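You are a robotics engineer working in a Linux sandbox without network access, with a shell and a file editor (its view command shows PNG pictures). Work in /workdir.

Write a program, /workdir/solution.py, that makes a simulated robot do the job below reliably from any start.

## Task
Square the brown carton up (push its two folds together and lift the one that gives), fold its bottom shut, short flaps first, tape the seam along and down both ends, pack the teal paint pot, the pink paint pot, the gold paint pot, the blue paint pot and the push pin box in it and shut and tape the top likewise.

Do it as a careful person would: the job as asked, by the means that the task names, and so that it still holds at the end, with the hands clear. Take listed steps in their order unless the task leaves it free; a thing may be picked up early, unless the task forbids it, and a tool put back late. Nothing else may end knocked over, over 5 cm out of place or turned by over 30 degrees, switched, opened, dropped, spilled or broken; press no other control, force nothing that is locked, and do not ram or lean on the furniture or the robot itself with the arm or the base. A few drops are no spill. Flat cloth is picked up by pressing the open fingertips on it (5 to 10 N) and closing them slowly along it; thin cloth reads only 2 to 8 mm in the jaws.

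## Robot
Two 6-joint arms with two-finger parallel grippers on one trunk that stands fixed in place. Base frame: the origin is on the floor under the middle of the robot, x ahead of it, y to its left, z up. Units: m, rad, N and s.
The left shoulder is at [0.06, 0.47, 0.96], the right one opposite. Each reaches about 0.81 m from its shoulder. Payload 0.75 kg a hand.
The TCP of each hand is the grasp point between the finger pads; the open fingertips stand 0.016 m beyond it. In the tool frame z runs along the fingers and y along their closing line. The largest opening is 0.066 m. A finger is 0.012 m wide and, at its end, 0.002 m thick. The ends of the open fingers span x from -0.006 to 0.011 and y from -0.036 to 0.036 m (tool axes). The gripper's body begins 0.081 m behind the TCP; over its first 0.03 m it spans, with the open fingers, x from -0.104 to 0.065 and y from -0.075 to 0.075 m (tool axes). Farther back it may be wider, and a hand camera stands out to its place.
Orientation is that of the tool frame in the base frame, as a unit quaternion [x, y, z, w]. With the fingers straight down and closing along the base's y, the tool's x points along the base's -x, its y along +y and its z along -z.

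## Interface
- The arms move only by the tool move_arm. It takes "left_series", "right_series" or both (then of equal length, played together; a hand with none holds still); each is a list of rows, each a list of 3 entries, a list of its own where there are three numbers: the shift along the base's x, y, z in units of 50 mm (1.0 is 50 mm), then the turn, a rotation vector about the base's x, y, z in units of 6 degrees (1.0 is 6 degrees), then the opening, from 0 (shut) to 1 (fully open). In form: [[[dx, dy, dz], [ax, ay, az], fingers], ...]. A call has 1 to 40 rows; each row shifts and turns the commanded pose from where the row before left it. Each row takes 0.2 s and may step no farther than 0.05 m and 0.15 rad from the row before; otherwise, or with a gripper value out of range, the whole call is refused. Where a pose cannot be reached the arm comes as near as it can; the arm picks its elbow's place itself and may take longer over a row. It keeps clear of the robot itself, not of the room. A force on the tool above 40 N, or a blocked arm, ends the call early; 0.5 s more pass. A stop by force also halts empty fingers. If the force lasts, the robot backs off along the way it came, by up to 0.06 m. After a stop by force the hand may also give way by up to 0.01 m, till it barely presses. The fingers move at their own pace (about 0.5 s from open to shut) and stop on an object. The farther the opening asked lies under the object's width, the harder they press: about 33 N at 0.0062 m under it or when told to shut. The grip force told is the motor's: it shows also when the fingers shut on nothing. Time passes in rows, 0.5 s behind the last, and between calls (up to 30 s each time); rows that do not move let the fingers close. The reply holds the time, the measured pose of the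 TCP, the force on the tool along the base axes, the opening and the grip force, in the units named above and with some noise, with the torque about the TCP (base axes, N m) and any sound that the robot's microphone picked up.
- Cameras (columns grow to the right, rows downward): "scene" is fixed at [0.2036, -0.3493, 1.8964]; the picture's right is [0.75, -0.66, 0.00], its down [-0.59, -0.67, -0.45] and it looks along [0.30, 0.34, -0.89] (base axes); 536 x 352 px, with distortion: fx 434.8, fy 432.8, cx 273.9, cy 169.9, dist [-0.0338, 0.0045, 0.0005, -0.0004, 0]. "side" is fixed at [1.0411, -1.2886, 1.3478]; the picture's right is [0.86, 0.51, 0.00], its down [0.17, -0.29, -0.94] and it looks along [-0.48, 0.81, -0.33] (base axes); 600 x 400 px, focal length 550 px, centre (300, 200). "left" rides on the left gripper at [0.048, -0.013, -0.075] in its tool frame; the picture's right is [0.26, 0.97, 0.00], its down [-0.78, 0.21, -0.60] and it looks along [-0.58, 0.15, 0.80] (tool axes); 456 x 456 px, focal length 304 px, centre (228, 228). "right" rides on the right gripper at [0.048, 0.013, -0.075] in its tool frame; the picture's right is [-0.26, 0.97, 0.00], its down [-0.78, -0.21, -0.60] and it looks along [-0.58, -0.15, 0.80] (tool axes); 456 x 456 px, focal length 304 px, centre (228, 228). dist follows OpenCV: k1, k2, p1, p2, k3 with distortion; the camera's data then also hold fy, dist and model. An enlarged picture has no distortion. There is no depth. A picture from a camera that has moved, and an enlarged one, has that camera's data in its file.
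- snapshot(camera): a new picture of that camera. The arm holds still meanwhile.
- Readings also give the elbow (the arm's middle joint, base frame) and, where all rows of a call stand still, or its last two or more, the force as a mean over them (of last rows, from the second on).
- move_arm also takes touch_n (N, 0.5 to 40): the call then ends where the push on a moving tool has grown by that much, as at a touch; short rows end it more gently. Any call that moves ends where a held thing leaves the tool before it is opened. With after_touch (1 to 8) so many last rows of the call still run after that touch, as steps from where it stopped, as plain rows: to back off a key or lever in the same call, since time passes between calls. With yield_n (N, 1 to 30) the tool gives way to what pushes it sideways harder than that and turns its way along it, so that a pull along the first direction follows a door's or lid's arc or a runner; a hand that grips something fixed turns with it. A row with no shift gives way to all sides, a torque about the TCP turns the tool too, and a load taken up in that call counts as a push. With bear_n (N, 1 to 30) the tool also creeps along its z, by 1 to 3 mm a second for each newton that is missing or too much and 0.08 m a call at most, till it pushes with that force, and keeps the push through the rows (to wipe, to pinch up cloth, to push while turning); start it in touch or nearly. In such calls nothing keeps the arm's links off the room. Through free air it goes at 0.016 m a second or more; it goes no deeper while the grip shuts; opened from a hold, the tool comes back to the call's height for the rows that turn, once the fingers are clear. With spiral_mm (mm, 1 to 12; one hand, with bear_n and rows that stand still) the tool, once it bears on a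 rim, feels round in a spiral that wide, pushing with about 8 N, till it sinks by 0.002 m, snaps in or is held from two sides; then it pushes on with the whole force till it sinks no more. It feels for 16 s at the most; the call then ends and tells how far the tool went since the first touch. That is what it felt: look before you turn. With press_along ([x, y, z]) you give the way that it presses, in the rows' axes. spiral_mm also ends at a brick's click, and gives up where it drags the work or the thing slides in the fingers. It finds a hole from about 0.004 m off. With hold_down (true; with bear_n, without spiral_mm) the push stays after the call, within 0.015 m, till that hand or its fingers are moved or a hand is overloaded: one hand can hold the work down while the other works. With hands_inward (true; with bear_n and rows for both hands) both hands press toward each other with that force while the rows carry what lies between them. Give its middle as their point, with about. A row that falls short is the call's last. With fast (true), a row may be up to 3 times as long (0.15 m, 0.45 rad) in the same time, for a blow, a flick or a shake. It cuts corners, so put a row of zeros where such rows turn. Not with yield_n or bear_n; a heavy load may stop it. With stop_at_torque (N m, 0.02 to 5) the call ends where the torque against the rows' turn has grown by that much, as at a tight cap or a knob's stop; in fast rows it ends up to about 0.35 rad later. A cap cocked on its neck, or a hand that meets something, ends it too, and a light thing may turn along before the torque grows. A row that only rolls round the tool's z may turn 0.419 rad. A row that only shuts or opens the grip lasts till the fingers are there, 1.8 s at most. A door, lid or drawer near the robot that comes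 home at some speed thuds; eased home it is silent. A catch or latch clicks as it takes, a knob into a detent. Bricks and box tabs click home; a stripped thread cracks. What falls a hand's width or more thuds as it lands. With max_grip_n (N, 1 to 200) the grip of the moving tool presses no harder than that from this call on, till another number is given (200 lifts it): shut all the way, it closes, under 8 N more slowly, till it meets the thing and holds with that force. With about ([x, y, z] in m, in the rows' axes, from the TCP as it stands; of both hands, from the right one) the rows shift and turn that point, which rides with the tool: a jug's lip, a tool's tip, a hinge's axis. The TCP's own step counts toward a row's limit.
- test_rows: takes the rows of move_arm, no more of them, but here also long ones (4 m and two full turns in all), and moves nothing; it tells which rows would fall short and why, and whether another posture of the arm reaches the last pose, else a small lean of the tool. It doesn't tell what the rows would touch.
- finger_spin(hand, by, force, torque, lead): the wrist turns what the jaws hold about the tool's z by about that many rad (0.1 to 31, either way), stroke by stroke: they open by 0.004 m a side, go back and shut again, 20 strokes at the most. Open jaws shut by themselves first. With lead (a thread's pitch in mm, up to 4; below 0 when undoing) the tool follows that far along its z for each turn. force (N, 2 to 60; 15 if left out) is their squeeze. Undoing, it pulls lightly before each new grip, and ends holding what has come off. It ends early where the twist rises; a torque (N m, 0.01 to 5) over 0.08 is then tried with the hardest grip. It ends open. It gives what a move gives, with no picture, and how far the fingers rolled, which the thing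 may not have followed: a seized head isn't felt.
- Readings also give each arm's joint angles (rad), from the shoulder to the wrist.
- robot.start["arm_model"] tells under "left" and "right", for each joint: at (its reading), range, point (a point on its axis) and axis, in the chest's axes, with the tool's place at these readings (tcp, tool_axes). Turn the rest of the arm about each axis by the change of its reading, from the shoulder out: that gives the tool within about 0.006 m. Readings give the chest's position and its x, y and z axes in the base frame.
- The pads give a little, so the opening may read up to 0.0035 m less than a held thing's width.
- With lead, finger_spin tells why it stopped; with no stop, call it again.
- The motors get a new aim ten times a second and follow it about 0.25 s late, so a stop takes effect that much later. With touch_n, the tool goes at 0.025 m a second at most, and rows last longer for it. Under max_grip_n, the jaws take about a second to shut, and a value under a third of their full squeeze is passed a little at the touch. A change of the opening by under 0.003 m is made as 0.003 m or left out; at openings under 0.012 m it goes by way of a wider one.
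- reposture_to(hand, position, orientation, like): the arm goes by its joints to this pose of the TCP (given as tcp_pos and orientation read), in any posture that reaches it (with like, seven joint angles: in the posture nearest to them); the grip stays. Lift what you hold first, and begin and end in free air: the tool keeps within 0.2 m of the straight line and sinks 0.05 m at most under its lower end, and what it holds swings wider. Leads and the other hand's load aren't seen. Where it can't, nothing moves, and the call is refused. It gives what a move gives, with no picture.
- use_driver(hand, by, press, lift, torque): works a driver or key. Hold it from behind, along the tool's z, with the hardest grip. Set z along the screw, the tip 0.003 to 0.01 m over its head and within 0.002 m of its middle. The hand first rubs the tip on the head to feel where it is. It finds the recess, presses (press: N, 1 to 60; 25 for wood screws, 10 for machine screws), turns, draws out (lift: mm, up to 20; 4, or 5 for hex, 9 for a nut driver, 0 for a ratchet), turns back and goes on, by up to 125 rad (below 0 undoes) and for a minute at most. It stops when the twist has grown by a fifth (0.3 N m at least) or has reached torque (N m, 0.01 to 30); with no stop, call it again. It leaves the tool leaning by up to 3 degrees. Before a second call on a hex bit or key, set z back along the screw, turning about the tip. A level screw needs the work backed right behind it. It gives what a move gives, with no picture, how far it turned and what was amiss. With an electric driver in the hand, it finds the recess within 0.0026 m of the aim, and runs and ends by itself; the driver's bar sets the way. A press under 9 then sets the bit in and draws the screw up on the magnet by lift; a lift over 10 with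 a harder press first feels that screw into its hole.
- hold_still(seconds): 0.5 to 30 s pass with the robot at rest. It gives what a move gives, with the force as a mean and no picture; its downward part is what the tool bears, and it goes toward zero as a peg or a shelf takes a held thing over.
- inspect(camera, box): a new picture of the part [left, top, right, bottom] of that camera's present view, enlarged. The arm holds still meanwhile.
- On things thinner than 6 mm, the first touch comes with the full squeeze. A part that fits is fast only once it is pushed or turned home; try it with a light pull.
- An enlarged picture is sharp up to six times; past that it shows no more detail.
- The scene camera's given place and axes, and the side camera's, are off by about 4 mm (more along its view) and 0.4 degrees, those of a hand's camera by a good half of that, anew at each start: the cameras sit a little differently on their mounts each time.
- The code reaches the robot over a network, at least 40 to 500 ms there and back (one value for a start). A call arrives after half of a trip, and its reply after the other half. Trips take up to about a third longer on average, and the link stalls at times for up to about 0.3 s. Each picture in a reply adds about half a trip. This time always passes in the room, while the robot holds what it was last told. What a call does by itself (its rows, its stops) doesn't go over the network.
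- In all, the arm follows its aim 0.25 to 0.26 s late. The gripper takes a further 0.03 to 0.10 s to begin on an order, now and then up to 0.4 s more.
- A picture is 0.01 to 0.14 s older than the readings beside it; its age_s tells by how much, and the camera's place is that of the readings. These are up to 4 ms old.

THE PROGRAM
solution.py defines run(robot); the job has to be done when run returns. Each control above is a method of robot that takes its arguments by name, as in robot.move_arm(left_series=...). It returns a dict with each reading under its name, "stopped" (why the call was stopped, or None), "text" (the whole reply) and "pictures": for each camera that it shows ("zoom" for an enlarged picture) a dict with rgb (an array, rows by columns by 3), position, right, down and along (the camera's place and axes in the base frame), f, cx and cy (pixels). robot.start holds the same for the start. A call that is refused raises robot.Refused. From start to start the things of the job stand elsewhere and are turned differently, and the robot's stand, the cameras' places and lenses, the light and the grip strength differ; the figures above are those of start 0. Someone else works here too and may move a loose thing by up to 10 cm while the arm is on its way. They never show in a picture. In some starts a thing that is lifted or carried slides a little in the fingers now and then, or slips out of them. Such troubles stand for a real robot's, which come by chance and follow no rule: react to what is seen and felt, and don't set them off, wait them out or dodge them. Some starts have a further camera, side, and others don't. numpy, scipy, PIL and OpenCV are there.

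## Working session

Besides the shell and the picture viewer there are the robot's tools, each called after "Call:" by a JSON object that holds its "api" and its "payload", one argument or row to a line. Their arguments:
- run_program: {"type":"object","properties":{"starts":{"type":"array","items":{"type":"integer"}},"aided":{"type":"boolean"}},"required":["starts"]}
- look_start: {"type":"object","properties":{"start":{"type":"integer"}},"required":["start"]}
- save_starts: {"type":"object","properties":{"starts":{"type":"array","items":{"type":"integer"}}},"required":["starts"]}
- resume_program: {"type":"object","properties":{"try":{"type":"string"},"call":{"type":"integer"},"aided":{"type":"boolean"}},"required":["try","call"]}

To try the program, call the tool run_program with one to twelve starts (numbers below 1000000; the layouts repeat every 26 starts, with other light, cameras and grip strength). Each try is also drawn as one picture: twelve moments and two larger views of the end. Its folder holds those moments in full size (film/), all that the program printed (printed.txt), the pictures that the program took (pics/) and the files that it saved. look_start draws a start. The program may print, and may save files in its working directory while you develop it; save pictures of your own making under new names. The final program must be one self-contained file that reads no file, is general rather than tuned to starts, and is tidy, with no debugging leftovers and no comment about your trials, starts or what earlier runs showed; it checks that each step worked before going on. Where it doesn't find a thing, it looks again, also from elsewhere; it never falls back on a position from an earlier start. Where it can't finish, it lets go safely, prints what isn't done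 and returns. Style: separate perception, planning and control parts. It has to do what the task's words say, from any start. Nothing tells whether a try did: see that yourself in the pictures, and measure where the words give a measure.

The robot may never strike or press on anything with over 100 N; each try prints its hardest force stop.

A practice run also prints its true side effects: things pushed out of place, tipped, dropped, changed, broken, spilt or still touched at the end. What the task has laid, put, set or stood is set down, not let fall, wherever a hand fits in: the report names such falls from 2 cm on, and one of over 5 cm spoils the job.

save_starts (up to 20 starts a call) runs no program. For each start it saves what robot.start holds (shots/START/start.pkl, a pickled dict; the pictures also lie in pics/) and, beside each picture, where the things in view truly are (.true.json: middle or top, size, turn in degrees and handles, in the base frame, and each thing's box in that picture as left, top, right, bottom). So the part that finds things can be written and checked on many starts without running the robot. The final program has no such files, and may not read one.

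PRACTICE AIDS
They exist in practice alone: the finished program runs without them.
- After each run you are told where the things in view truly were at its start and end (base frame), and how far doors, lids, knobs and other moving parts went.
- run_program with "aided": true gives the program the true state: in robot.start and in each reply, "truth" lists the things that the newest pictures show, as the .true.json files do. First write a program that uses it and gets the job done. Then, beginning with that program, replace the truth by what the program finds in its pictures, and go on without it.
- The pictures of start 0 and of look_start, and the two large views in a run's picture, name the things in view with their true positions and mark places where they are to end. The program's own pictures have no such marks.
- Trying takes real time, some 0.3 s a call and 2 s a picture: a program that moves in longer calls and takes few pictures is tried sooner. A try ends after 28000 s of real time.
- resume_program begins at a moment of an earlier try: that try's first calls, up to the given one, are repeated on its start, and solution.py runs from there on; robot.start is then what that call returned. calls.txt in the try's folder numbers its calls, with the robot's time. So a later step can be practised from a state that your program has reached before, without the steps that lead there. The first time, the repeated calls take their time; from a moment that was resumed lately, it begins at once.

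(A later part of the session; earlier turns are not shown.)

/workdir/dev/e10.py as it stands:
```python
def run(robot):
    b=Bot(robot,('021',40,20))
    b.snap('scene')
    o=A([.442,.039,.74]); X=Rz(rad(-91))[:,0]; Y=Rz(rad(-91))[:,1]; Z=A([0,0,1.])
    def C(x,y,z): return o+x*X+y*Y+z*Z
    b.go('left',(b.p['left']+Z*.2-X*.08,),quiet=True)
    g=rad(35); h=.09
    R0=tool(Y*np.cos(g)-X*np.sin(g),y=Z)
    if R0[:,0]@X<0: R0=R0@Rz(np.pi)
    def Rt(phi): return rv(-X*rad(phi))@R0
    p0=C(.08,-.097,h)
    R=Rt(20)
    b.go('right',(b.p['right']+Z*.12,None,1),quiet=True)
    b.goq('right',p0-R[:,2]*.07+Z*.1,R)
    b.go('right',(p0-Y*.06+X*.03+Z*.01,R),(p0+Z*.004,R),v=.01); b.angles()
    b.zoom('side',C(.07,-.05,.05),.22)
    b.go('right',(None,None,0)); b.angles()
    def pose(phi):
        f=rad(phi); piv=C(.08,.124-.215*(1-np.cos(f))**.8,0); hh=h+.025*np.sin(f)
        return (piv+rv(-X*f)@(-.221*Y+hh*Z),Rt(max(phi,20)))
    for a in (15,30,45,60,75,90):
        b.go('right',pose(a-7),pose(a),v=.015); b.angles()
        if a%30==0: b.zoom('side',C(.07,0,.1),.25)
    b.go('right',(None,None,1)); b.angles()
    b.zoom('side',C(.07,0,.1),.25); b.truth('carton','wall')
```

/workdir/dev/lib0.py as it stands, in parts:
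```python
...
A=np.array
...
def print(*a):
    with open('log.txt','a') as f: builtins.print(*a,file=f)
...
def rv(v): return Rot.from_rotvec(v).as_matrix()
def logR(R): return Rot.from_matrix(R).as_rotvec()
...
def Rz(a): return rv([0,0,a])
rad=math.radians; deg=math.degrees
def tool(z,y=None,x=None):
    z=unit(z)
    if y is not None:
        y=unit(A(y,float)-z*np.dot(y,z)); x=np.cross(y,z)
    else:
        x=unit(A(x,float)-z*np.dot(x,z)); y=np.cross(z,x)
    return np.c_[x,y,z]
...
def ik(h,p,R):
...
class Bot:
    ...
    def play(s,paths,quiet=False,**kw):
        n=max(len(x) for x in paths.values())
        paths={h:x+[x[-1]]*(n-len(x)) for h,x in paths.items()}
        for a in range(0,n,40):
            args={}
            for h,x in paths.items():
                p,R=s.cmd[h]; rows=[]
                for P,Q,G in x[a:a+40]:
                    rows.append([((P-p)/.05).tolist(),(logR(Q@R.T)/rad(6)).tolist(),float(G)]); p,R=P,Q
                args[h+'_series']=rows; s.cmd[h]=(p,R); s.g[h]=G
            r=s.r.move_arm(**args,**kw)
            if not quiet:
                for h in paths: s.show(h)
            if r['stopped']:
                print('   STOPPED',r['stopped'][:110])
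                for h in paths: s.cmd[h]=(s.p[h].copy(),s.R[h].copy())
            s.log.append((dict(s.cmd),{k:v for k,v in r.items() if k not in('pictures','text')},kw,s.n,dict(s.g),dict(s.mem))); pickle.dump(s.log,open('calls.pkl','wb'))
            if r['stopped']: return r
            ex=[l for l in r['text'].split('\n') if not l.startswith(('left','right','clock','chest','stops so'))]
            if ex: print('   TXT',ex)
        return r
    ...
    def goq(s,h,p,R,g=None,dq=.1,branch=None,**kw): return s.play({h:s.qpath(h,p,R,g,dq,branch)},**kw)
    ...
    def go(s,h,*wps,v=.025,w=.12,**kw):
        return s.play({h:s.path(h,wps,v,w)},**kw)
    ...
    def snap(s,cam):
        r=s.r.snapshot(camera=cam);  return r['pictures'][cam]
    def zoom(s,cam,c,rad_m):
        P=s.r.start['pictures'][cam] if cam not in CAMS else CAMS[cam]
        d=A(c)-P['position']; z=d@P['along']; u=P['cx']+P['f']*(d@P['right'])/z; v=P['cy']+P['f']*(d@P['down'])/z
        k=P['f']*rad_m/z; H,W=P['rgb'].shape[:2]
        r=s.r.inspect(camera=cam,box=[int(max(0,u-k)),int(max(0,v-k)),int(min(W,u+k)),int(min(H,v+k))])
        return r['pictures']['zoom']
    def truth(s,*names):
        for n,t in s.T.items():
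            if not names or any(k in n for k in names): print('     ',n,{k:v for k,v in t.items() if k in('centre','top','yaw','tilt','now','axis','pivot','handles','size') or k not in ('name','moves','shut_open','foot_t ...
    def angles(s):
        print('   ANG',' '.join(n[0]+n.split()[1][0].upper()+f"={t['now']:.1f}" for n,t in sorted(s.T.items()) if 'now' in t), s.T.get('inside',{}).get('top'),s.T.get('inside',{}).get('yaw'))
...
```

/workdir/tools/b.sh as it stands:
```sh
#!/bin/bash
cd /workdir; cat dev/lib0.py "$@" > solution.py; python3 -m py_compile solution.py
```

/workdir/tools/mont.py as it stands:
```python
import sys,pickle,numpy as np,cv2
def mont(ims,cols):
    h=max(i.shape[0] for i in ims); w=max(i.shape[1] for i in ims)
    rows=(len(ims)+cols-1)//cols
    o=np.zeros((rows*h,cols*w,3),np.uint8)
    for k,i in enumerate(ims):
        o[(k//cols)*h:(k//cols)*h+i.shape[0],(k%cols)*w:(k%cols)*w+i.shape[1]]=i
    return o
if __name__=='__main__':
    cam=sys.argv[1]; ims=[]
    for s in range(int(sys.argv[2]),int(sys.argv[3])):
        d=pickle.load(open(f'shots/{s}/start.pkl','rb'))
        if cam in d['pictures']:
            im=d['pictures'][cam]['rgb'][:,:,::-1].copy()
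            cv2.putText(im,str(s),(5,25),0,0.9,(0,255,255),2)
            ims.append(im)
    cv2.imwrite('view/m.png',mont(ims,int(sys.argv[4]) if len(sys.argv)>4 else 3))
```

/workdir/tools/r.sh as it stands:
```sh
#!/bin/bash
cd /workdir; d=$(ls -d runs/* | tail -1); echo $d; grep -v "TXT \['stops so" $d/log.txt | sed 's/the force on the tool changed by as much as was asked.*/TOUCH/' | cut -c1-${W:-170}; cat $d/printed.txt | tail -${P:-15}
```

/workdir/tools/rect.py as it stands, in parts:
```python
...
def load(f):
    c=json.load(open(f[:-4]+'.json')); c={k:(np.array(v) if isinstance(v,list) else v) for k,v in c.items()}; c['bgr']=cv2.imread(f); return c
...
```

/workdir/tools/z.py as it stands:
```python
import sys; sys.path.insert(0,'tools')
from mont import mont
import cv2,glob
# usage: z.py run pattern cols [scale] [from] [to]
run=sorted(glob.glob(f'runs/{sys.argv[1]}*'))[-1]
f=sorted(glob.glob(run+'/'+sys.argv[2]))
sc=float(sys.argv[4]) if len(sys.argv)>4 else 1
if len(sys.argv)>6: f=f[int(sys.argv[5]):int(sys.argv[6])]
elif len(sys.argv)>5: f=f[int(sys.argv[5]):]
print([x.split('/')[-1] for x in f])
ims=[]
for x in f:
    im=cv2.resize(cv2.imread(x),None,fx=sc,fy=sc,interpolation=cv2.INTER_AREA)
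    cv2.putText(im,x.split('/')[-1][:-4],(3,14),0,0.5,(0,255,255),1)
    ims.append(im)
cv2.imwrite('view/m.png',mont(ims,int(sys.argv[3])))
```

Call:
{"api": "resume_program", "payload": {
  "try": "021_start20",
  "call": 40,
  "aided": true
}}

```text
start 20: the program ran to its end; ended at 115 s after 18 calls; force stops 0; side effects: none; picture: runs/024_start20/film.png
truly, at the start (base frame, m): brown carton middle [0.43, 0.025, 0.742], turned -90.0 degrees; teal paint pot middle [0.59, 0.215, 0.76], turned -79.0 degrees; brown carton inside top [0.388, 0.025, 0.818], turned -90.0 degrees; pink paint pot middle [0.57, 0.3, 0.76], turned -76.0 degrees; gold paint pot middle [0.605, -0.285, 0.76], turned -99.0 degrees; blue paint pot middle [0.62, -0.37, 0.76], turned -103.0 degrees; push pin box middle [0.45, 0.28, 0.757], turned -87.0 degrees; brown carton back bottom flap middle [0.344, -0.125, 0.751], turned to 0.0 degrees (shut 90.0, open 0.0); brown carton back wall middle [0.43, -0.125, 0.751], turned to 178.0 degrees (shut 90.0, open 0.0); brown carton front bottom flap middle [0.344, 0.025, 0.742], turned to 0.0 degrees (shut 90.0, open 0.0); brown carton left bottom flap middle [0.348, 0.055, 0.748], turned to 0.0 degrees (shut 90.0, open 0.0); brown carton back top flap middle [0.516, -0.125, 0.751], turned to 0.0 degrees (shut 90.0, open 0.0); brown carton left wall middle [0.43, 0.055, 0.748], turned to 2.0 degrees (shut 90.0, open 0.0); brown carton front top flap middle [0.516, 0.025, 0.742], turned to 0.0 degrees (shut 90.0, open 0.0); brown carton left top flap middle [0.512, 0.055, 0.748], turned to 0.0 degrees (shut 90.0, open 0.0); red tape gun middle [0.442, -0.421, 0.769], turned 10.0 degrees
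truly, at the end (base frame, m): brown carton middle [0.442, 0.039, 0.742], turned -91.0 degrees; teal paint pot middle [0.59, 0.215, 0.76], turned -79.0 degrees; brown carton inside top [0.4, 0.04, 0.818], turned -91.0 degrees; pink paint pot middle [0.57, 0.3, 0.76], turned -76.0 degrees; gold paint pot middle [0.605, -0.285, 0.76], turned -99.0 degrees; blue paint pot middle [0.62, -0.37, 0.76], turned -103.0 degrees; push pin box middle [0.447, 0.281, 0.757], turned -88.0 degrees; brown carton back bottom flap middle [0.353, -0.083, 0.83], turned to 0.0 degrees (shut 90.0, open 0.0); brown carton back wall middle [0.44, -0.085, 0.83], turned to 145.7 degrees (shut 90.0, open 0.0); brown carton right bottom flap middle [0.357, -0.128, 0.784], turned to -0.0 degrees (shut 90.0, open 0.0); brown carton right wall middle [0.439, -0.129, 0.784], turned to 34.3 degrees (shut 90.0, open 0.0); brown carton back top flap middle [0.526, -0.086, 0.83], turned to 0.0 degrees (shut 90.0, open 0.0); brown carton left bottom flap middle [0.36, 0.085, 0.788], turned to 0.0 degrees (shut 90.0, open 0.0); brown carton left wall middle [0.442, 0.083, 0.788], turned to 34.3 degrees (shut 90.0, open 0.0); brown carton front bottom flap middle [0.355, 0.041, 0.742], turned to 0.3 degrees (shut 90.0, open 0.0); brown carton left top flap middle [0.525, 0.082, 0.788], turned to 0.0 degrees (shut 90.0, open 0.0)
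truly, parts that move: brown carton back bottom flap turns from 90 (shut) to 0 (open) degrees: 0 at the start, 0 to 0 on the way, 0 at the end; brown carton back wall turns from 90 (shut) to 0 (open) degrees: 178 at the start, 90.4 to 178 on the way, 145.7 at the end; brown carton front bottom flap turns from 90 (shut) to 0 (open) degrees: 0 at the start, 0 to 0.3 on the way, 0.3 at the end; brown carton left bottom flap turns from 90 (shut) to 0 (open) degrees: 0 at the start, 0 to 0 on the way, 0 at the end; brown carton back top flap turns from 90 (shut) to 0 (open) degrees: 0 at the start, 0 to 0 on the way, 0 at the end; brown carton left wall turns from 90 (shut) to 0 (open) degrees: 2 at the start, 2 to 89.6 on the way, 34.3 at the end; brown carton front top flap turns from 90 (shut) to 0 (open) degrees: 0 at the start, 0 to 0.3 on the way, 0.3 at the end; brown carton left top flap turns from 90 (shut) to 0 (open) degrees: 0 at the start, 0 to 0 on the way, 0 at the end
```

```bash
cd /workdir && tools/r.sh; python3 tools/z.py 024 'pics/*zoom.png' 4 0.7
```

```text
runs/024_start20
   q [ 0.37  0.2   1.64  0.73  1.11 -1.45] -> [ 1.31  0.17  2.33  0.97 -0.84 -1.9 ]
#44 r p 294 -76 944 e 5 2 -5 | -1 -0 0 F 2 6 -4 w 65.9
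#45 r p 292 -73 873 e -52 -33 39 | -1 -1 0 F -1 -8 12 w 65.9
   ANG bB=0.0 bT=0.0 bW=145.7 fB=0.3 lB=0.0 lW=34.3 rB=-0.0 rT=-0.0 rW=34.3 [0.4, 0.04, 0.818] -91.0
#47 r p 292 -72 873 e -52 -33 39 | -1 -1 -0 F 0 -8 13 w 0.0
   ANG bB=0.0 bT=0.0 bW=145.7 fB=0.3 lB=0.0 lW=34.3 rB=-0.0 rT=-0.0 rW=34.3 [0.4, 0.04, 0.818] -91.0
#48 r p 303 -72 913 e -58 -33 22 | -2 -0 1 F -0 -2 -6 w 0.0
   ANG bB=0.0 bT=0.0 bW=145.7 fB=0.3 lB=0.0 lW=34.3 rB=-0.0 rT=-0.0 rW=34.3 [0.4, 0.04, 0.818] -91.0
#49 r p 323 -72 961 e -58 -32 22 | -2 -0 0 F -1 0 -5 w 0.0
   ANG bB=0.0 bT=0.0 bW=145.7 fB=0.3 lB=0.0 lT=0.0 lW=34.3 rB=-0.0 rW=34.3 [0.4, 0.04, 0.818] -91.0
#51 r p 346 -71 991 e -58 -31 18 | -2 -0 0 F -0 -0 -4 w 0.0
   ANG bB=0.0 bT=0.0 bW=145.7 fB=0.3 lB=0.0 lT=0.0 lW=34.3 rB=-0.0 rW=34.3 [0.4, 0.04, 0.818] -91.0
#52 r p 346 -71 991 e -81 -30 4 | -2 -15 1 F 1 1 -4 w 0.0
   ANG bB=0.0 bT=0.0 bW=145.7 fB=0.3 lB=0.0 lT=0.0 lW=34.3 rB=-0.0 rW=34.3 [0.4, 0.04, 0.818] -91.0
#54 r p 345 -70 991 e -103 -29 8 | -2 -30 1 F -1 1 -3 w 0.0
   ANG bB=0.0 bT=0.0 bW=145.7 fB=0.3 lB=0.0 lT=0.0 lW=34.3 rB=-0.0 rW=34.3 [0.4, 0.04, 0.818] -91.0
#55 r p 346 -71 992 e -119 -29 31 | -2 -44 1 F -2 -2 -3 w 0.0
   ANG bB=0.0 bT=0.0 bW=145.7 fB=0.3 lB=0.0 lT=0.0 lW=34.3 rB=-0.0 rW=34.3 [0.4, 0.04, 0.818] -91.0
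#57 r p 346 -70 992 e -118 -29 31 | -2 -44 0 F -2 -1 -1 w 65.9
   ANG bB=0.0 bT=0.0 bW=145.7 fB=0.3 lB=0.0 lT=0.0 lW=34.3 rB=-0.0 rW=34.3 [0.4, 0.04, 0.818] -91.0
      carton {'centre': [0.442, 0.039, 0.742], 'size': [0.21, 0.096, 0.004], 'yaw': -91.0, 'tilt': 0}
      back wall {'centre': [0.44, -0.085, 0.83], 'axis': [-1.0, 0.02, 0.0], 'pivot': [0.438, -0.19, 0.828], 'now': 145.7}
      right wall {'centre': [0.439, -0.129, 0.784], 'axis': [-1.0, 0.02, 0.0], 'pivot': [0.44, -0.066, 0.743], 'now': 34.3}
      left wall {'centre': [0.442, 0.083, 0.788], 'axis': [-1.0, 0.02, 0.0], 'pivot': [0.441, 0.02, 0.828], 'now': 34.3}
['057_zoom.png', '064_zoom.png', '069_zoom.png', '072_zoom.png', '076_zoom.png', '078_zoom.png']
```

View /workdir/view/m.png

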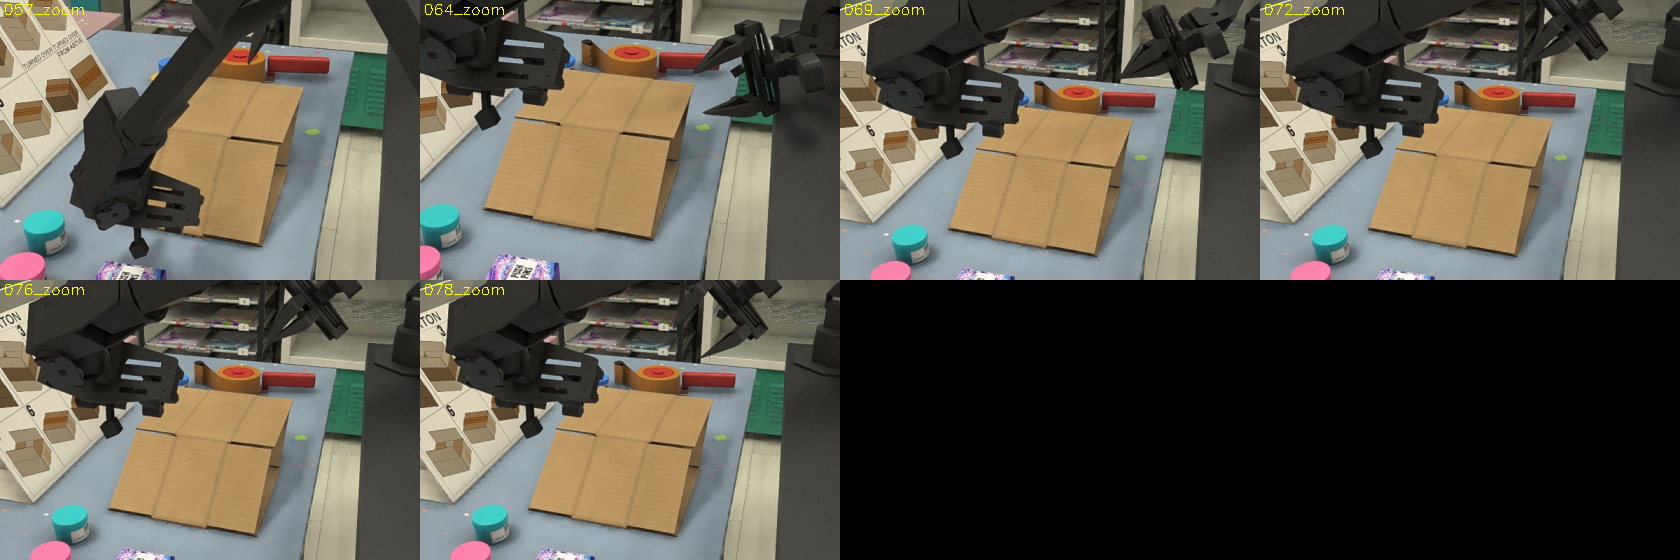

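```bash
cd /workdir && cat > dev/e11.py <<'E'
def rows_to(b,h,p,R):
    P,Q=b.cmd[h]; return [[((p-P)/.05).tolist(),(logR(R@Q.T)/rad(6)).tolist(),1]]
def run(robot):
    b=Bot(robot)
    R=tool([1,.7,-.44],y=[0,0,1]); R=R if R[1,0]<0 else R@Rz(np.pi)
    b.goq('right',A([.30,-.075,.97]),R)
    r=b.r.test_rows(right_series=rows_to(b,'right',A([.30,-.075,.80]),R)); print({k:v for k,v in r.items()})
    r=b.go('right',(A([.30,-.075,.84]),R)); print(r['text'])
    r=b.go('right',(A([.30,-.075,.94]),R)); print(r['text'])
    b.snap('side'); b.snap('scene')
E
tools/b.sh dev/e11.py
```

```text
(no output)
```

Call:
{"api": "run_program", "payload": {
  "starts": [20],
  "aided": true
}}

```text
start 20: the program ran to its end; ended at 10 s after 6 calls; force stops 0; side effects: none; picture: runs/025_start20/film.png
truly, at the start (base frame, m): brown carton middle [0.43, 0.025, 0.742], turned -90.0 degrees; teal paint pot middle [0.59, 0.215, 0.76], turned -79.0 degrees; brown carton inside top [0.388, 0.025, 0.818], turned -90.0 degrees; pink paint pot middle [0.57, 0.3, 0.76], turned -76.0 degrees; gold paint pot middle [0.605, -0.285, 0.76], turned -99.0 degrees; blue paint pot middle [0.62, -0.37, 0.76], turned -103.0 degrees; push pin box middle [0.45, 0.28, 0.757], turned -87.0 degrees; brown carton back bottom flap middle [0.344, -0.125, 0.751], turned to 0.0 degrees (shut 90.0, open 0.0); brown carton back wall middle [0.43, -0.125, 0.751], turned to 178.0 degrees (shut 90.0, open 0.0); brown carton front bottom flap middle [0.344, 0.025, 0.742], turned to 0.0 degrees (shut 90.0, open 0.0); brown carton left bottom flap middle [0.348, 0.055, 0.748], turned to 0.0 degrees (shut 90.0, open 0.0); brown carton back top flap middle [0.516, -0.125, 0.751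], turned to 0.0 degrees (shut 90.0, open 0.0); brown carton left wall middle [0.43, 0.055, 0.748], turned to 2.0 degrees (shut 90.0, open 0.0); brown carton front top flap middle [0.516, 0.025, 0.742], turned to 0.0 degrees (shut 90.0, open 0.0); brown carton left top flap middle [0.512, 0.055, 0.748], turned to 0.0 degrees (shut 90.0, open 0.0); red tape gun middle [0.442, -0.421, 0.769], turned 10.0 degrees
truly, at the end (base frame, m): brown carton middle [0.43, 0.025, 0.742], turned -90.0 degrees; teal paint pot middle [0.59, 0.215, 0.76], turned -79.0 degrees; brown carton inside top [0.388, 0.025, 0.818], turned -90.0 degrees; pink paint pot middle [0.57, 0.3, 0.76], turned -76.0 degrees; gold paint pot middle [0.605, -0.285, 0.76], turned -99.0 degrees; blue paint pot middle [0.62, -0.37, 0.76], turned -103.0 degrees; push pin box middle [0.45, 0.28, 0.757], turned -87.0 degrees; brown carton back bottom flap middle [0.344, -0.125, 0.751], turned to 0.0 degrees (shut 90.0, open 0.0); brown carton front bottom flap middle [0.344, 0.025, 0.742], turned to 0.0 degrees (shut 90.0, open 0.0); brown carton left bottom flap middle [0.348, 0.055, 0.748], turned to 0.0 degrees (shut 90.0, open 0.0); brown carton back wall middle [0.43, -0.125, 0.751], turned to 178.0 degrees (shut 90.0, open 0.0); brown carton left wall middle [0.43, 0.055, 0.748], turned to 2.0 degrees (shut 90.0, open 0.0); brown carton back top flap middle [0.516, -0.125, 0.751], turned to 0.0 degrees (shut 90.0, open 0.0); brown carton front top flap middle [0.516, 0.025, 0.742], turned to 0.0 degrees (shut 90.0, open 0.0); brown carton left top flap middle [0.512, 0.055, 0.748], turned to 0.0 degrees (shut 90.0, open 0.0); red tape gun middle [0.442, -0.421, 0.769], turned 10.0 degrees
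truly, parts that move: brown carton back bottom flap turns from 90 (shut) to 0 (open) degrees: 0 at the start, 0 to 0 on the way, 0 at the end; brown carton back wall turns from 90 (shut) to 0 (open) degrees: 178 at the start, 178 to 178 on the way, 178 at the end; brown carton front bottom flap turns from 90 (shut) to 0 (open) degrees: 0 at the start, 0 to 0 on the way, 0 at the end; brown carton left bottom flap turns from 90 (shut) to 0 (open) degrees: 0 at the start, 0 to 0 on the way, 0 at the end; brown carton back top flap turns from 90 (shut) to 0 (open) degrees: 0 at the start, 0 to 0 on the way, 0 at the end; brown carton left wall turns from 90 (shut) to 0 (open) degrees: 2 at the start, 2 to 2 on the way, 2 at the end; brown carton front top flap turns from 90 (shut) to 0 (open) degrees: 0 at the start, 0 to 0 on the way, 0 at the end; brown carton left top flap turns from 90 (shut) to 0 (open) degrees: 0 at the start, 0 to 0 on the way, 0 at the end
```

```bash
cd /workdir && W=900 tools/r.sh
```

```text
runs/025_start20
   q [ 0.92  0.33  1.31 -0.    1.52  0.91] -> [ 1.28  0.1   2.27 -2.03  0.71  0.84]
#1 r p 304 -74 968 e 4 1 -2 | -2 2 0 F 3 7 -2 w 65.9
{'stopped': None, 'text': "right hand would fall short: row 1 (row 1: the arm would meet the robot's body; short by 0.013 m and 0.0 rad; no clear posture reaches the last pose from here; it does with the tool turned by [-0.157, 0.209, 0.0] rad about the base axes)", 'right hand would fall short': "row 1 (row 1: the arm would meet the robot's body; short by 0.013 m and 0.0 rad; no clear posture reaches the last pose from here; it does with the tool turned by [-0.157, 0.209, 0.0] rad about the base axes)", 'truth': [{'name': 'brown carton', 'centre': [0.43, 0.025, 0.742], 'size': [0.21, 0.096, 0.004], 'yaw':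 -90.0, 'tilt': 0, 'foot_top_z': [0.74, 0.743]}, {'name': 'teal paint pot', 'centre': [0.59, 0.215, 0.76], 'size': [0.051, 0.051, 0.04], 'yaw': -79.0, 'tilt': 0, 'foot_top_z': [0.74, 0.78]}, {'name': 'brown carton inside', 'top': [0.388, 0.025, 0.818], 'size': [0.198, 0.138], 'yaw': -90
#3 r p 301 -79 843 e 1 -4 3 | -2 2 1 F -0 -4 4 w 65.9
clock: 7.4
left_tcp_pos: [0.3122, 0.1669, 1.0661]
left_orientation: [0.002, 1.0, 0.01, -0.007]
left_wrist_force: [0.9, 0.5, 0.2]
left_wrist_torque: [-0.07, -0.01, 0.04]
left_width: 0.0659
left_grip_force: 0.1
left_joint angles: [0.876, 0.136, 0.0, 1.381, 0.0, 1.649, 0.873]
left_elbow: [0.1239, 0.3931, 1.249]
right_tcp_pos: [0.3006, -0.0789, 0.8432]
right_orientation: [0.74, -0.377, 0.259, -0.494]
right_wrist_force: [-0.4, -3.5, 4.1]
right_wrist_torque: [-0.1, 0.05, 0.03]
right_width: 0.0659
right_grip_force: 0.1
right_joint angles: [1.265, 0.478, 0.0, 2.299, -2.353, 0.906, 1.281]
right_elbow: [0.1179, -0.288, 1.1993]
right joints allow a turn about the tool's z of: [1.745, -0.175]
chest position: [-0.0001, 0.0001, 0.96]
chest axes: [[1.0, 0.0, 0.0], [0.0, 1.0, 0.0], [0.0, 0.0, 1.0]]
#4 r p 300 -80 933 e 0 -5 -7 | -3 2 1 F 0 -1 -5 w 65.9
clock: 9.0
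left_tcp_pos: [0.3122, 0.1669, 1.0661]
left_orientation: [0.002, 1.0, 0.01, -0.007]
left_wrist_force: [0.2, 0.1, -1.1]
left_wrist_torque: [-0.04, -0.03, -0.04]
left_width: 0.0659
left_grip_force: 0.0
left_joint angles: [0.876, 0.136, 0.0, 1.381, 0.0, 1.649, 0.873]
left_elbow: [0.1239, 0.3931, 1.249]
right_tcp_pos: [0.3002, -0.0799, 0.9326]
right_orientation: [0.743, -0.376, 0.259, -0.489]
right_wrist_force: [0.2, -1.2, -4.9]
right_wrist_torque: [0.03, -0.04, -0.03]
right_width: 0.0659
right_grip_force: 0.1
right_joint angles: [1.265, 0.176, 0.0, 2.293, -2.11, 0.707, 0.932]
right_elbow: [0.0932, -0.3641, 1.2451]
right joints allow a turn about the tool's z of: [2.094, -3.84]
chest position: [-0.0001, 0.0001, 0.96]
chest axes: [[1.0, 0.0, 0.0], [0.0, 1.0, 0.0], [0.0, 0.0, 1.0]]
```

```bash
cd /workdir && python3 - <<'E'
import pickle,glob
L=pickle.load(open(glob.glob('/workdir/runs/024*/calls.pkl')[0],'rb'))
for x in L:
    if len(x)>3 and x[3]>41: print(x[3],x[1]['right_joint angles'],{k:v for k,v in x[1].items() if k.startswith('right') and not k.startswith('right_')}, x[1]['stopped'])
s=pickle.load(open('shots/20/start.pkl','rb'))
print([j['range'] for j in s['arm_model']['right']['joints']] if 'joints' in s['arm_model']['right'] else s['arm_model']['right'])
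E
```

```text
42 [0.375, 0.382, 0.0, 1.815, 0.88, 0.871, -1.742] {} None
43 [0.375, 0.232, 0.0, 1.646, 0.726, 1.105, -1.464] {"right joints allow a turn about the tool's z of": [4.363, -1.571]} None
44 [1.299, 0.187, 0.0, 2.316, 0.955, -0.826, -1.918] {"right joints allow a turn about the tool's z of": [4.887, -1.047]} None
45 [1.314, 0.445, 0.0, 2.311, 0.82, -1.012, -1.677] {'right hand out of reach, approached as far as the arm can': "row 10 (row 10: the arm would meet the robot's body; short by 0.008 m and 0.0 rad)", "right joints allow a turn about the tool's z of": [3.491, -0.524]} None
47 [1.316, 0.447, 0.0, 2.309, 0.82, -1.016, -1.677] {"right joints allow a turn about the tool's z of": [3.491, -0.524]} None
48 [1.271, 0.298, 0.0, 2.304, 0.853, -0.869, -1.82] {"right joints allow a turn about the tool's z of": [4.887, -1.222]} None
49 [1.176, 0.113, 0.0, 2.211, 1.1, -0.529, -2.084] {"right joints allow a turn about the tool's z of": [5.061, -0.873]} None
51 [1.042, 0.047, 0.0, 2.037, 2.117, -0.276, -3.047] {"right joints allow a turn about the tool's z of": [6.109, 0.0]} None
52 [1.042, 0.047, 0.0, 2.035, 2.128, -0.274, -3.049] {'right hand out of reach, approached as far as the arm can': 'row 1 (row 1: joint 6 at its end (1 is at the shoulder); short by 0.008 m and 0.07 rad)', "right joints allow a turn about the tool's z of": [6.109, 0.0]} None
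54 [1.042, 0.047, 0.0, 2.035, 2.142, -0.271, -3.058] {'right hand out of reach, approached as far as the arm can': 'row 1 (row 1: joint 6 at its end (1 is at the shoulder); short by 0.006 m and 0.07 rad)', "right joints allow a turn about the tool's z of": [6.109, 0.0]} None
55 [1.038, 0.045, 0.0, 2.033, 2.166, -0.269, -3.072] {'right hand out of reach, approached as far as the arm can': 'row 1 (row 1: joint 6 at its end (1 is at the shoulder); short by 0.005 m and 0.052 rad)', "right joints allow a turn about the tool's z of": [6.109, 0.0]} None
57 [1.037, 0.045, 0.0, 2.032, 2.173, -0.269, -3.075] {"right joints allow a turn about the tool's z of": [6.109, 0.0]} None
{'at': [0.91543, 0.33423, 0.0, 1.30847, 0.00087, 1.5228, 0.91054], 'range': [[-3.05433, 3.05433], [-1.81514, 1.22173], [0.0, 0.0], [0.03491, 3.10669], [-3.05433, 3.05433], [-1.8326, 2.19911], [-3.05433, 3.05433]], 'point': [[0.06, -0.47, -0.048], [0.06, -0.47, 0.0], [0.06, -0.47, 0.0], [0.1543, -0.3474, 0.2639], [0.2759, -0.1892, 0.2495], [0.3367, -0.1102, 0.2423], [0.335, -0.1121, 0.1376]], 'axis': [[0.0, 0.0, 1.0], [-0.7928, 0.6095, 0.0], [0.0, 0.0, 0.0], [-0.7928, 0.6095, 0.0], [0.6079, 0.7907, -0.0719], [-0.7927, 0.6096, 0.0009], [-0.0153, -0.0184, -0.9997]], 'slides': [False, False, False, False, False, False, False], 'tcp': [0.3337, -0.1138, 0.0426], 'tool_axes': [[-0.9999, -0.0038, 0.0146], [-0.0041, 0.9998, -0.0184], [-0.0145, -0.0184, -0.9997]]}
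```

```bash
cd /workdir && cat >> dev/lib0.py <<'E'

FLIP=np.diag([-1.,-1,1])
def track(h,poses,branch=1):
    qs=[]
    for p,R in poses:
        s=[q for q in ik(h,p,R) if q[4]*branch>0]
        if not s: return None
        if qs and np.abs(s[0]-qs[-1]).max()>2: return None
        qs.append(s[0])
    return A(qs)
def report(h,poses):
    for f in (0,1):
        for br in (1,-1):
            q=track(h,[(p,R@FLIP if f else R) for p,R in poses],br)
            print('   flip',f,'branch',br,None if q is None else (q.min(0).round(2),q.max(0).round(2)))
def bestflip(h,poses,branch=1):
    c=[]
    for F in (np.eye(3),FLIP):
        q=track(h,[(p,R@F) for p,R in poses],branch)
        c.append((np.inf if q is None else np.abs(q[:,5]).max(),F))
    return min(c,key=lambda x:x[0])[1]
E
python3 - <<'E'
s=open('/workdir/dev/lib0.py').read()
s=s.replace('''            if r['stopped']:
                print('   STOPPED',r['stopped'][:110])''','''            short=[v for k,v in r.items() if 'out of reach' in k]
            if short and not r['stopped']: r['stopped']='SHORT '+str(short)
            if r['stopped']:
                print('   STOPPED',r['stopped'][:150])''')
open('/workdir/dev/lib0.py','w').write(s)
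s=open('/workdir/dev/e10.py').read()
s=s.replace("g=rad(35)","g=rad(15)").replace("    if R0[:,0]@X<0: R0=R0@Rz(np.pi)\n","")
a=s.index("    def pose(phi)"); e=s.index("    for a in (15")
blk=s[a:e]; s=s[:a]+s[e:]
s=s.replace("    p0=C(",blk+"    report('right',[pose(a) for a in range(0,91,10)]); R0=R0@bestflip('right',[pose(a) for a in range(0,91,10)])\n    p0=C(")
s=s.replace("b.goq('right',p0-R[:,2]*.07+Z*.1,R)","b.goq('right',p0-R[:,2]*.05+Z*.12,R,branch=1)").replace("p0-Y*.06+X*.03+Z*.01","p0-Y*.05+X*.012+Z*.012")
open('/workdir/dev/e10.py','w').write(s)
E
tools/b.sh dev/e10.py
```

```text
(no output)
```

Call:
{"api": "resume_program", "payload": {
  "try": "021_start20",
  "call": 40,
  "aided": true
}}

```text
start 20: the program ran to its end; ended at 119 s after 18 calls; force stops 0; side effects: kit carton back bottom is still touched; picture: runs/026_start20/film.png
truly, at the start (base frame, m): brown carton middle [0.43, 0.025, 0.742], turned -90.0 degrees; teal paint pot middle [0.59, 0.215, 0.76], turned -79.0 degrees; brown carton inside top [0.388, 0.025, 0.818], turned -90.0 degrees; pink paint pot middle [0.57, 0.3, 0.76], turned -76.0 degrees; gold paint pot middle [0.605, -0.285, 0.76], turned -99.0 degrees; blue paint pot middle [0.62, -0.37, 0.76], turned -103.0 degrees; push pin box middle [0.45, 0.28, 0.757], turned -87.0 degrees; brown carton back bottom flap middle [0.344, -0.125, 0.751], turned to 0.0 degrees (shut 90.0, open 0.0); brown carton back wall middle [0.43, -0.125, 0.751], turned to 178.0 degrees (shut 90.0, open 0.0); brown carton front bottom flap middle [0.344, 0.025, 0.742], turned to 0.0 degrees (shut 90.0, open 0.0); brown carton left bottom flap middle [0.348, 0.055, 0.748], turned to 0.0 degrees (shut 90.0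, open 0.0); brown carton back top flap middle [0.516, -0.125, 0.751], turned to 0.0 degrees (shut 90.0, open 0.0); brown carton left wall middle [0.43, 0.055, 0.748], turned to 2.0 degrees (shut 90.0, open 0.0); brown carton front top flap middle [0.516, 0.025, 0.742], turned to 0.0 degrees (shut 90.0, open 0.0); brown carton left top flap middle [0.512, 0.055, 0.748], turned to 0.0 degrees (shut 90.0, open 0.0); red tape gun middle [0.442, -0.421, 0.769], turned 10.0 degrees
truly, at the end (base frame, m): brown carton middle [0.449, 0.053, 0.846], turned -92.0 degrees; teal paint pot middle [0.59, 0.215, 0.76], turned -79.0 degrees; brown carton inside top [0.493, 0.051, 0.922], turned -92.0 degrees; pink paint pot middle [0.57, 0.3, 0.76], turned -76.0 degrees; gold paint pot middle [0.605, -0.285, 0.76], turned -99.0 degrees; blue paint pot middle [0.62, -0.37, 0.76], turned -103.0 degrees; push pin box middle [0.447, 0.281, 0.757], turned -88.0 degrees; brown carton back bottom flap middle [0.45, -0.087, 0.95], turned to -0.7 degrees (shut 90.0, open 0.0); brown carton back wall middle [0.493, -0.089, 0.876], turned to 158.8 degrees (shut 90.0, open 0.0); brown carton right bottom flap middle [0.423, -0.122, 0.931], turned to -0.0 degrees (shut 90.0, open 0.0); brown carton front bottom flap middle [0.405, 0.055, 0.92], turned to 0.3 degrees (shut 90.0, open 0.0); brown carton right wall middle [0.466, -0.124, 0.86], turned to 21.2 degrees (shut 90.0, open 0.0); brown carton left bottom flap middle [0.434, 0.089, 0.933], turned to 0.0 degrees (shut 90.0, open 0.0); brown carton left wall middle [0.476, 0.088, 0.862], turned to 21.2 degrees (shut 90.0, open 0.0); brown carton back top flap middle [0.537, -0.09, 0.802], turned to 0.0 degrees (shut 90.0, open 0.0);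 brown carton right top flap middle [0.508, -0.125, 0.789], turned to -0.0 degrees (shut 90.0, open 0.0)
truly, parts that move: brown carton back bottom flap turns from 90 (shut) to 0 (open) degrees: 0 at the start, -9 to 0 on the way, -0.7 at the end; brown carton back wall turns from 90 (shut) to 0 (open) degrees: 178 at the start, 145.7 to 178 on the way, 158.8 at the end; brown carton front bottom flap turns from 90 (shut) to 0 (open) degrees: 0 at the start, 0 to 0.3 on the way, 0.3 at the end; brown carton left bottom flap turns from 90 (shut) to 0 (open) degrees: 0 at the start, 0 to 0 on the way, 0 at the end; brown carton back top flap turns from 90 (shut) to 0 (open) degrees: 0 at the start, 0 to 0 on the way, 0 at the end; brown carton left wall turns from 90 (shut) to 0 (open) degrees: 2 at the start, 2 to 34.3 on the way, 21.2 at the end; brown carton front top flap turns from 90 (shut) to 0 (open) degrees: 0 at the start, 0 to 0 on the way, 0 at the end; brown carton left top flap turns from 90 (shut) to 0 (open) degrees: 0 at the start, 0 to 0 on the way, 0 at the end
```

```bash
cd /workdir && tools/r.sh; python3 tools/z.py 026 'pics/*zoom.png' 3 0.7 1
```

```text
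runs/026_start20
   flip 0 branch 1 None
   flip 0 branch -1 None
   flip 1 branch 1 (array([ 0.75,  0.34,  0.72, -1.84,  0.69, -0.81]), array([1.31, 0.78, 1.9 , 0.19, 1.46, 1.1 ]))
   flip 1 branch -1 None
   q [ 0.37  0.2   1.64  0.73  1.11 -1.45] -> [ 1.42  0.3   1.98 -1.57  1.05  0.73]
#44 r p 303 -49 968 e 5 3 1 | -1 -0 -0 F 0 1 3 w 65.9
#45 r p 344 -40 833 e 1 -1 -1 | -1 -0 0 F -2 -6 3 w 65.9
   ANG bB=0.0 bT=0.0 bW=145.7 fB=0.3 lB=0.0 lW=34.3 rB=-0.0 rT=-0.0 rW=34.3 [0.4, 0.04, 0.818] -91.0
#47 r p 346 -41 833 e 2 -1 -1 | -1 -0 0 F -1 -4 2 w 3.0
   ANG bB=-9.0 bT=0.0 bW=155.9 fB=0.3 lB=0.0 lW=24.1 rB=-0.0 rT=-0.0 rW=24.1 [0.402, 0.052, 0.83] -91.0
#48 r p 361 -40 878 e -0 -0 -12 | -2 0 1 F -0 0 -5 w 2.5
   ANG bB=-4.0 bT=0.0 bW=152.3 fB=0.3 lB=0.0 lW=27.7 rB=-0.0 rT=-0.0 rW=27.7 [0.415, 0.049, 0.859] -90.0
#49 r p 382 -41 924 e 1 -1 -15 | -2 -0 0 F -1 0 -5 w 2.5
   ANG bB=-3.2 bT=0.0 bW=147.1 fB=0.3 lB=0.0 lW=32.9 rB=-0.0 rT=-0.0 rW=32.9 [0.43, 0.037, 0.884] -90.0
#51 r p 406 -40 956 e 2 -0 -17 | -2 0 1 F -0 -1 -4 w 2.5
   ANG bB=-4.8 bT=0.0 bW=150.2 fB=0.3 lB=0.0 lW=29.8 rB=-0.0 rT=-0.0 rW=29.8 [0.452, 0.036, 0.908] -91.0
#52 r p 429 -41 982 e 2 -1 -5 | -1 -0 0 F -6 -8 -0 w 2.5
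   ANG bB=-4.3 bT=0.0 bW=151.5 fB=0.3 lB=0.0 lW=28.5 rB=-0.0 rT=-0.0 rW=28.5 [0.468, 0.032, 0.925] -92.0
#54 r p 451 -41 983 e 3 0 0 | -0 -1 0 F -8 -9 1 w 2.5
   ANG bB=-4.6 bT=0.0 bW=166.0 fB=0.3 lB=0.0 lW=14.0 rB=-0.0 rT=-0.0 rW=14.0 [0.511, 0.044, 0.929] -92.0
#55 r p 471 -42 972 e 6 -1 11 | 0 -2 -0 F -9 -9 8 w 2.5
   ANG bB=-6.8 bT=0.0 bW=178.0 fB=0.3 lB=0.0 lW=2.0 rB=-0.0 rT=-0.0 rW=2.0 [0.546, 0.05, 0.919] -91.0
#57 r p 469 -41 959 e 5 1 -2 | -0 -0 0 F -2 -0 2 w 65.5
   ANG bB=-0.7 bT=0.0 bW=158.8 fB=0.3 lB=0.0 lW=21.2 rB=-0.0 rT=-0.0 rW=21.2 [0.493, 0.051, 0.922] -92.0
      carton {'centre': [0.449, 0.053, 0.846], 'size': [0.21, 0.096, 0.004], 'yaw': -92.0, 'tilt': 59}
      back wall {'centre': [0.493, -0.089, 0.876], 'axis': [-0.51, 0.02, 0.86], 'pivot': [0.488, -0.193, 0.875], 'now': 158.8}
      right wall {'centre': [0.466, -0.124, 0.86], 'axis': [-0.51, 0.02, 0.86], 'pivot': [0.446, -0.052, 0.847], 'now': 21.2}
      left wall {'centre': [0.476, 0.088, 0.862], 'axis': [-0.51, 0.02, 0.86], 'pivot': [0.496, 0.016, 0.875], 'now': 21.2}
['065_zoom.png', '070_zoom.png', '074_zoom.png', '077_zoom.png', '080_zoom.png']
```

View /workdir/view/m.png

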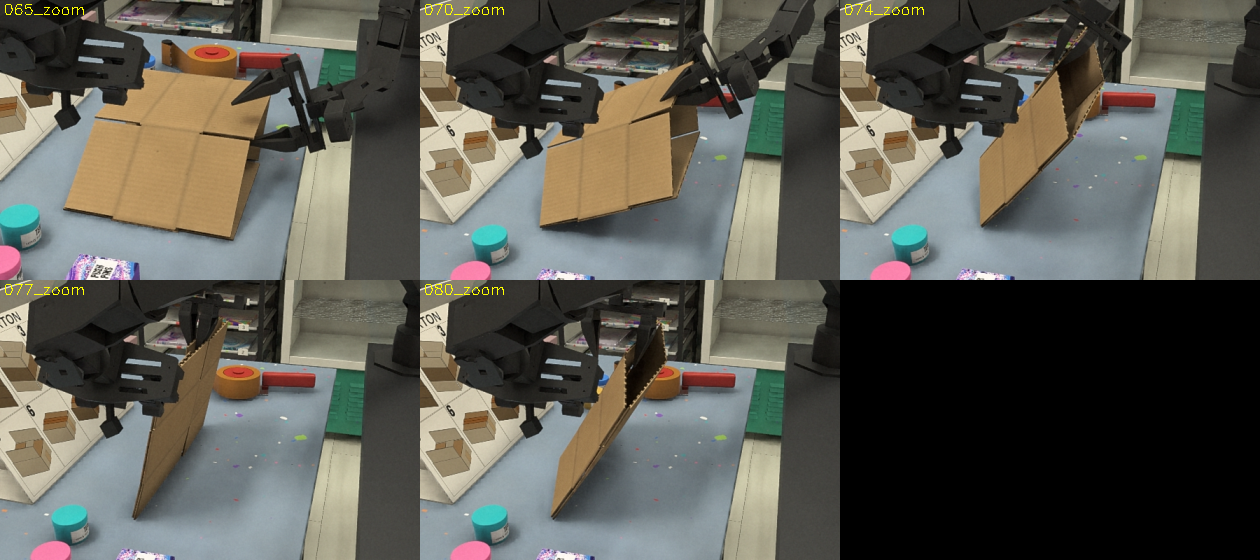

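```bash
cd /workdir && cat > dev/e10.py <<'E'
def run(robot):
    b=Bot(robot,('026',47,20))
    o=A([.442,.039,.74]); X=Rz(rad(-91))[:,0]; Y=Rz(rad(-91))[:,1]; Z=A([0,0,1.])
    def C(x,y,z): return o+x*X+y*Y+z*Z
    p0,R0=b.cmd['right']
    def Rt(phi): return rv(-X*rad(phi))@R0
    b.go('right',(p0+Z*.1+Y*.02,),(p0+Z*.16+Y*.04,),v=.015); b.angles()
    b.zoom('side',C(.07,0,.1),.25)
    b.go('right',(p0+Z*.2+Y*.08,Rt(35)),(p0+Z*.18+Y*.13,Rt(70)),v=.015); b.angles()
    b.zoom('side',C(.07,0,.1),.25)
    b.go('right',(p0+Z*.125+Y*.13,Rt(70)),v=.008); b.angles()
    b.go('right',(None,None,1)); b.angles()
    b.zoom('side',C(.07,0,.1),.25); b.truth('carton','wall')
E
tools/b.sh dev/e10.py
```

```text
(no output)
```

Call:
{"api": "resume_program", "payload": {
  "try": "026_start20",
  "call": 47,
  "aided": true
}}

```text
start 20: the program ran to its end; ended at 118 s after 7 calls; force stops 0; side effects: none; picture: runs/027_start20/film.png
truly, at the start (base frame, m): brown carton middle [0.43, 0.025, 0.742], turned -90.0 degrees; teal paint pot middle [0.59, 0.215, 0.76], turned -79.0 degrees; brown carton inside top [0.388, 0.025, 0.818], turned -90.0 degrees; pink paint pot middle [0.57, 0.3, 0.76], turned -76.0 degrees; gold paint pot middle [0.605, -0.285, 0.76], turned -99.0 degrees; blue paint pot middle [0.62, -0.37, 0.76], turned -103.0 degrees; push pin box middle [0.45, 0.28, 0.757], turned -87.0 degrees; brown carton back bottom flap middle [0.344, -0.125, 0.751], turned to 0.0 degrees (shut 90.0, open 0.0); brown carton back wall middle [0.43, -0.125, 0.751], turned to 178.0 degrees (shut 90.0, open 0.0); brown carton front bottom flap middle [0.344, 0.025, 0.742], turned to 0.0 degrees (shut 90.0, open 0.0); brown carton left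 bottom flap middle [0.348, 0.055, 0.748], turned to 0.0 degrees (shut 90.0, open 0.0); brown carton back top flap middle [0.516, -0.125, 0.751], turned to 0.0 degrees (shut 90.0, open 0.0); brown carton left wall middle [0.43, 0.055, 0.748], turned to 2.0 degrees (shut 90.0, open 0.0); brown carton front top flap middle [0.516, 0.025, 0.742], turned to 0.0 degrees (shut 90.0, open 0.0); brown carton left top flap middle [0.512, 0.055, 0.748], turned to 0.0 degrees (shut 90.0, open 0.0); red tape gun middle [0.442, -0.421, 0.769], turned 10.0 degrees
truly, at the end (base frame, m): brown carton middle [0.352, -0.012, 0.864], turned -90.0 degrees; teal paint pot middle [0.59, 0.215, 0.76], turned -79.0 degrees; brown carton inside top [0.428, -0.012, 0.906], turned -90.0 degrees; pink paint pot middle [0.57, 0.3, 0.76], turned -76.0 degrees; gold paint pot middle [0.605, -0.285, 0.76], turned -99.0 degrees; blue paint pot middle [0.62, -0.37, 0.76], turned -103.0 degrees; push pin box middle [0.447, 0.281, 0.757], turned -88.0 degrees; brown carton back bottom flap middle [0.465, -0.114, 0.95], turned to 0.3 degrees (shut 90.0, open 0.0); brown carton left bottom flap middle [0.41, 0.043, 0.946], turned to 0.0 degrees (shut 90.0, open 0.0); brown carton back wall middle [0.465, -0.114, 0.864], turned to 132.8 degrees (shut 90.0, open 0.0); brown carton front bottom flap middle [0.352, -0.012, 0.95], turned to 0.3 degrees (shut 90.0, open 0.0); brown carton left wall middle [0.41, 0.043, 0.864], turned to 47.2 degrees (shut 90.0, open 0.0); brown carton right bottom flap middle [0.406, -0.17, 0.946], turned to -1.2 degrees (shut 90.0, open 0.0); brown carton right wall middle [0.407, -0.17, 0.864], turned to 47.2 degrees (shut 90.0, open 0.0); brown carton back top flap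 middle [0.465, -0.114, 0.778], turned to 1.3 degrees (shut 90.0, open 0.0); brown carton left top flap middle [0.41, 0.044, 0.782], turned to -0.7 degrees (shut 90.0, open 0.0)
truly, parts that move: brown carton back bottom flap turns from 90 (shut) to 0 (open) degrees: 0 at the start, -9 to 6.8 on the way, 0.3 at the end; brown carton back wall turns from 90 (shut) to 0 (open) degrees: 178 at the start, 130 to 178 on the way, 132.8 at the end; brown carton front bottom flap turns from 90 (shut) to 0 (open) degrees: 0 at the start, 0 to 0.3 on the way, 0.3 at the end; brown carton left bottom flap turns from 90 (shut) to 0 (open) degrees: 0 at the start, 0 to 0 on the way, 0 at the end; brown carton back top flap turns from 90 (shut) to 0 (open) degrees: 0 at the start, 0 to 3.3 on the way, 1.3 at the end; brown carton left wall turns from 90 (shut) to 0 (open) degrees: 2 at the start, 2 to 50 on the way, 47.2 at the end; brown carton front top flap turns from 90 (shut) to 0 (open) degrees: 0 at the start, 0 to 0 on the way, 0 at the end; brown carton left top flap turns from 90 (shut) to 0 (open) degrees: 0 at the start, -0.7 to 0 on the way, -0.7 at the end
```

```bash
cd /workdir && tools/r.sh; python3 tools/z.py 027 'pics/*zoom.png' 3 0.7 -3
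```

```text
runs/027_start20
#48 r p 385 -38 976 e 2 1 -18 | -3 0 1 F -1 -0 -6 w 2.5
   ANG bB=-0.0 bT=0.0 bW=130.7 fB=0.3 lB=0.0 lT=-0.7 lW=49.3 rB=-0.0 rW=49.3 [0.427, 0.01, 0.916] -90.0
#50 r p 471 -37 1009 e -3 4 -5 | -1 -3 1 F -5 -5 -2 w 2.5
   STOPPED SHORT ['row 12 (row 12: the arm is stretched; short by 0.006 m and 0.052 rad)']
   ANG bB=-0.7 bT=0.0 bW=130.0 fB=0.3 lB=0.0 lT=-0.7 lW=50.0 rB=-0.0 rW=50.0 [0.437, -0.003, 0.931] -91.0
#52 r p 480 -46 978 e 6 -4 19 | 1 -2 -1 F 8 4 15 w 2.5
   ANG bB=6.8 bT=3.3 bW=131.0 fB=0.3 lB=0.0 lT=-0.7 lW=49.0 rB=-2.3 rW=49.0 [0.444, -0.006, 0.908] -92.0
#53 r p 478 -46 961 e 4 -5 2 | 0 -0 -1 F -1 -1 2 w 65.9
   ANG bB=0.3 bT=1.3 bW=132.8 fB=0.3 lB=0.0 lT=-0.7 lW=47.2 rB=-1.2 rW=47.2 [0.428, -0.012, 0.906] -90.0
      carton {'centre': [0.352, -0.012, 0.864], 'size': [0.21, 0.096, 0.004], 'yaw': -90.0, 'tilt': 90}
      back wall {'centre': [0.465, -0.114, 0.864], 'axis': [0.0, 0.0, 1.0], 'pivot': [0.463, -0.219, 0.864], 'now': 132.8}
      left wall {'centre': [0.41, 0.043, 0.864], 'axis': [0.0, 0.0, 1.0], 'pivot': [0.464, -0.009, 0.864], 'now': 47.2}
      right wall {'centre': [0.407, -0.17, 0.864], 'axis': [0.0, 0.0, 1.0], 'pivot': [0.353, -0.117, 0.864], 'now': 47.2}
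['071_zoom.png', '074_zoom.png', '077_zoom.png']
```

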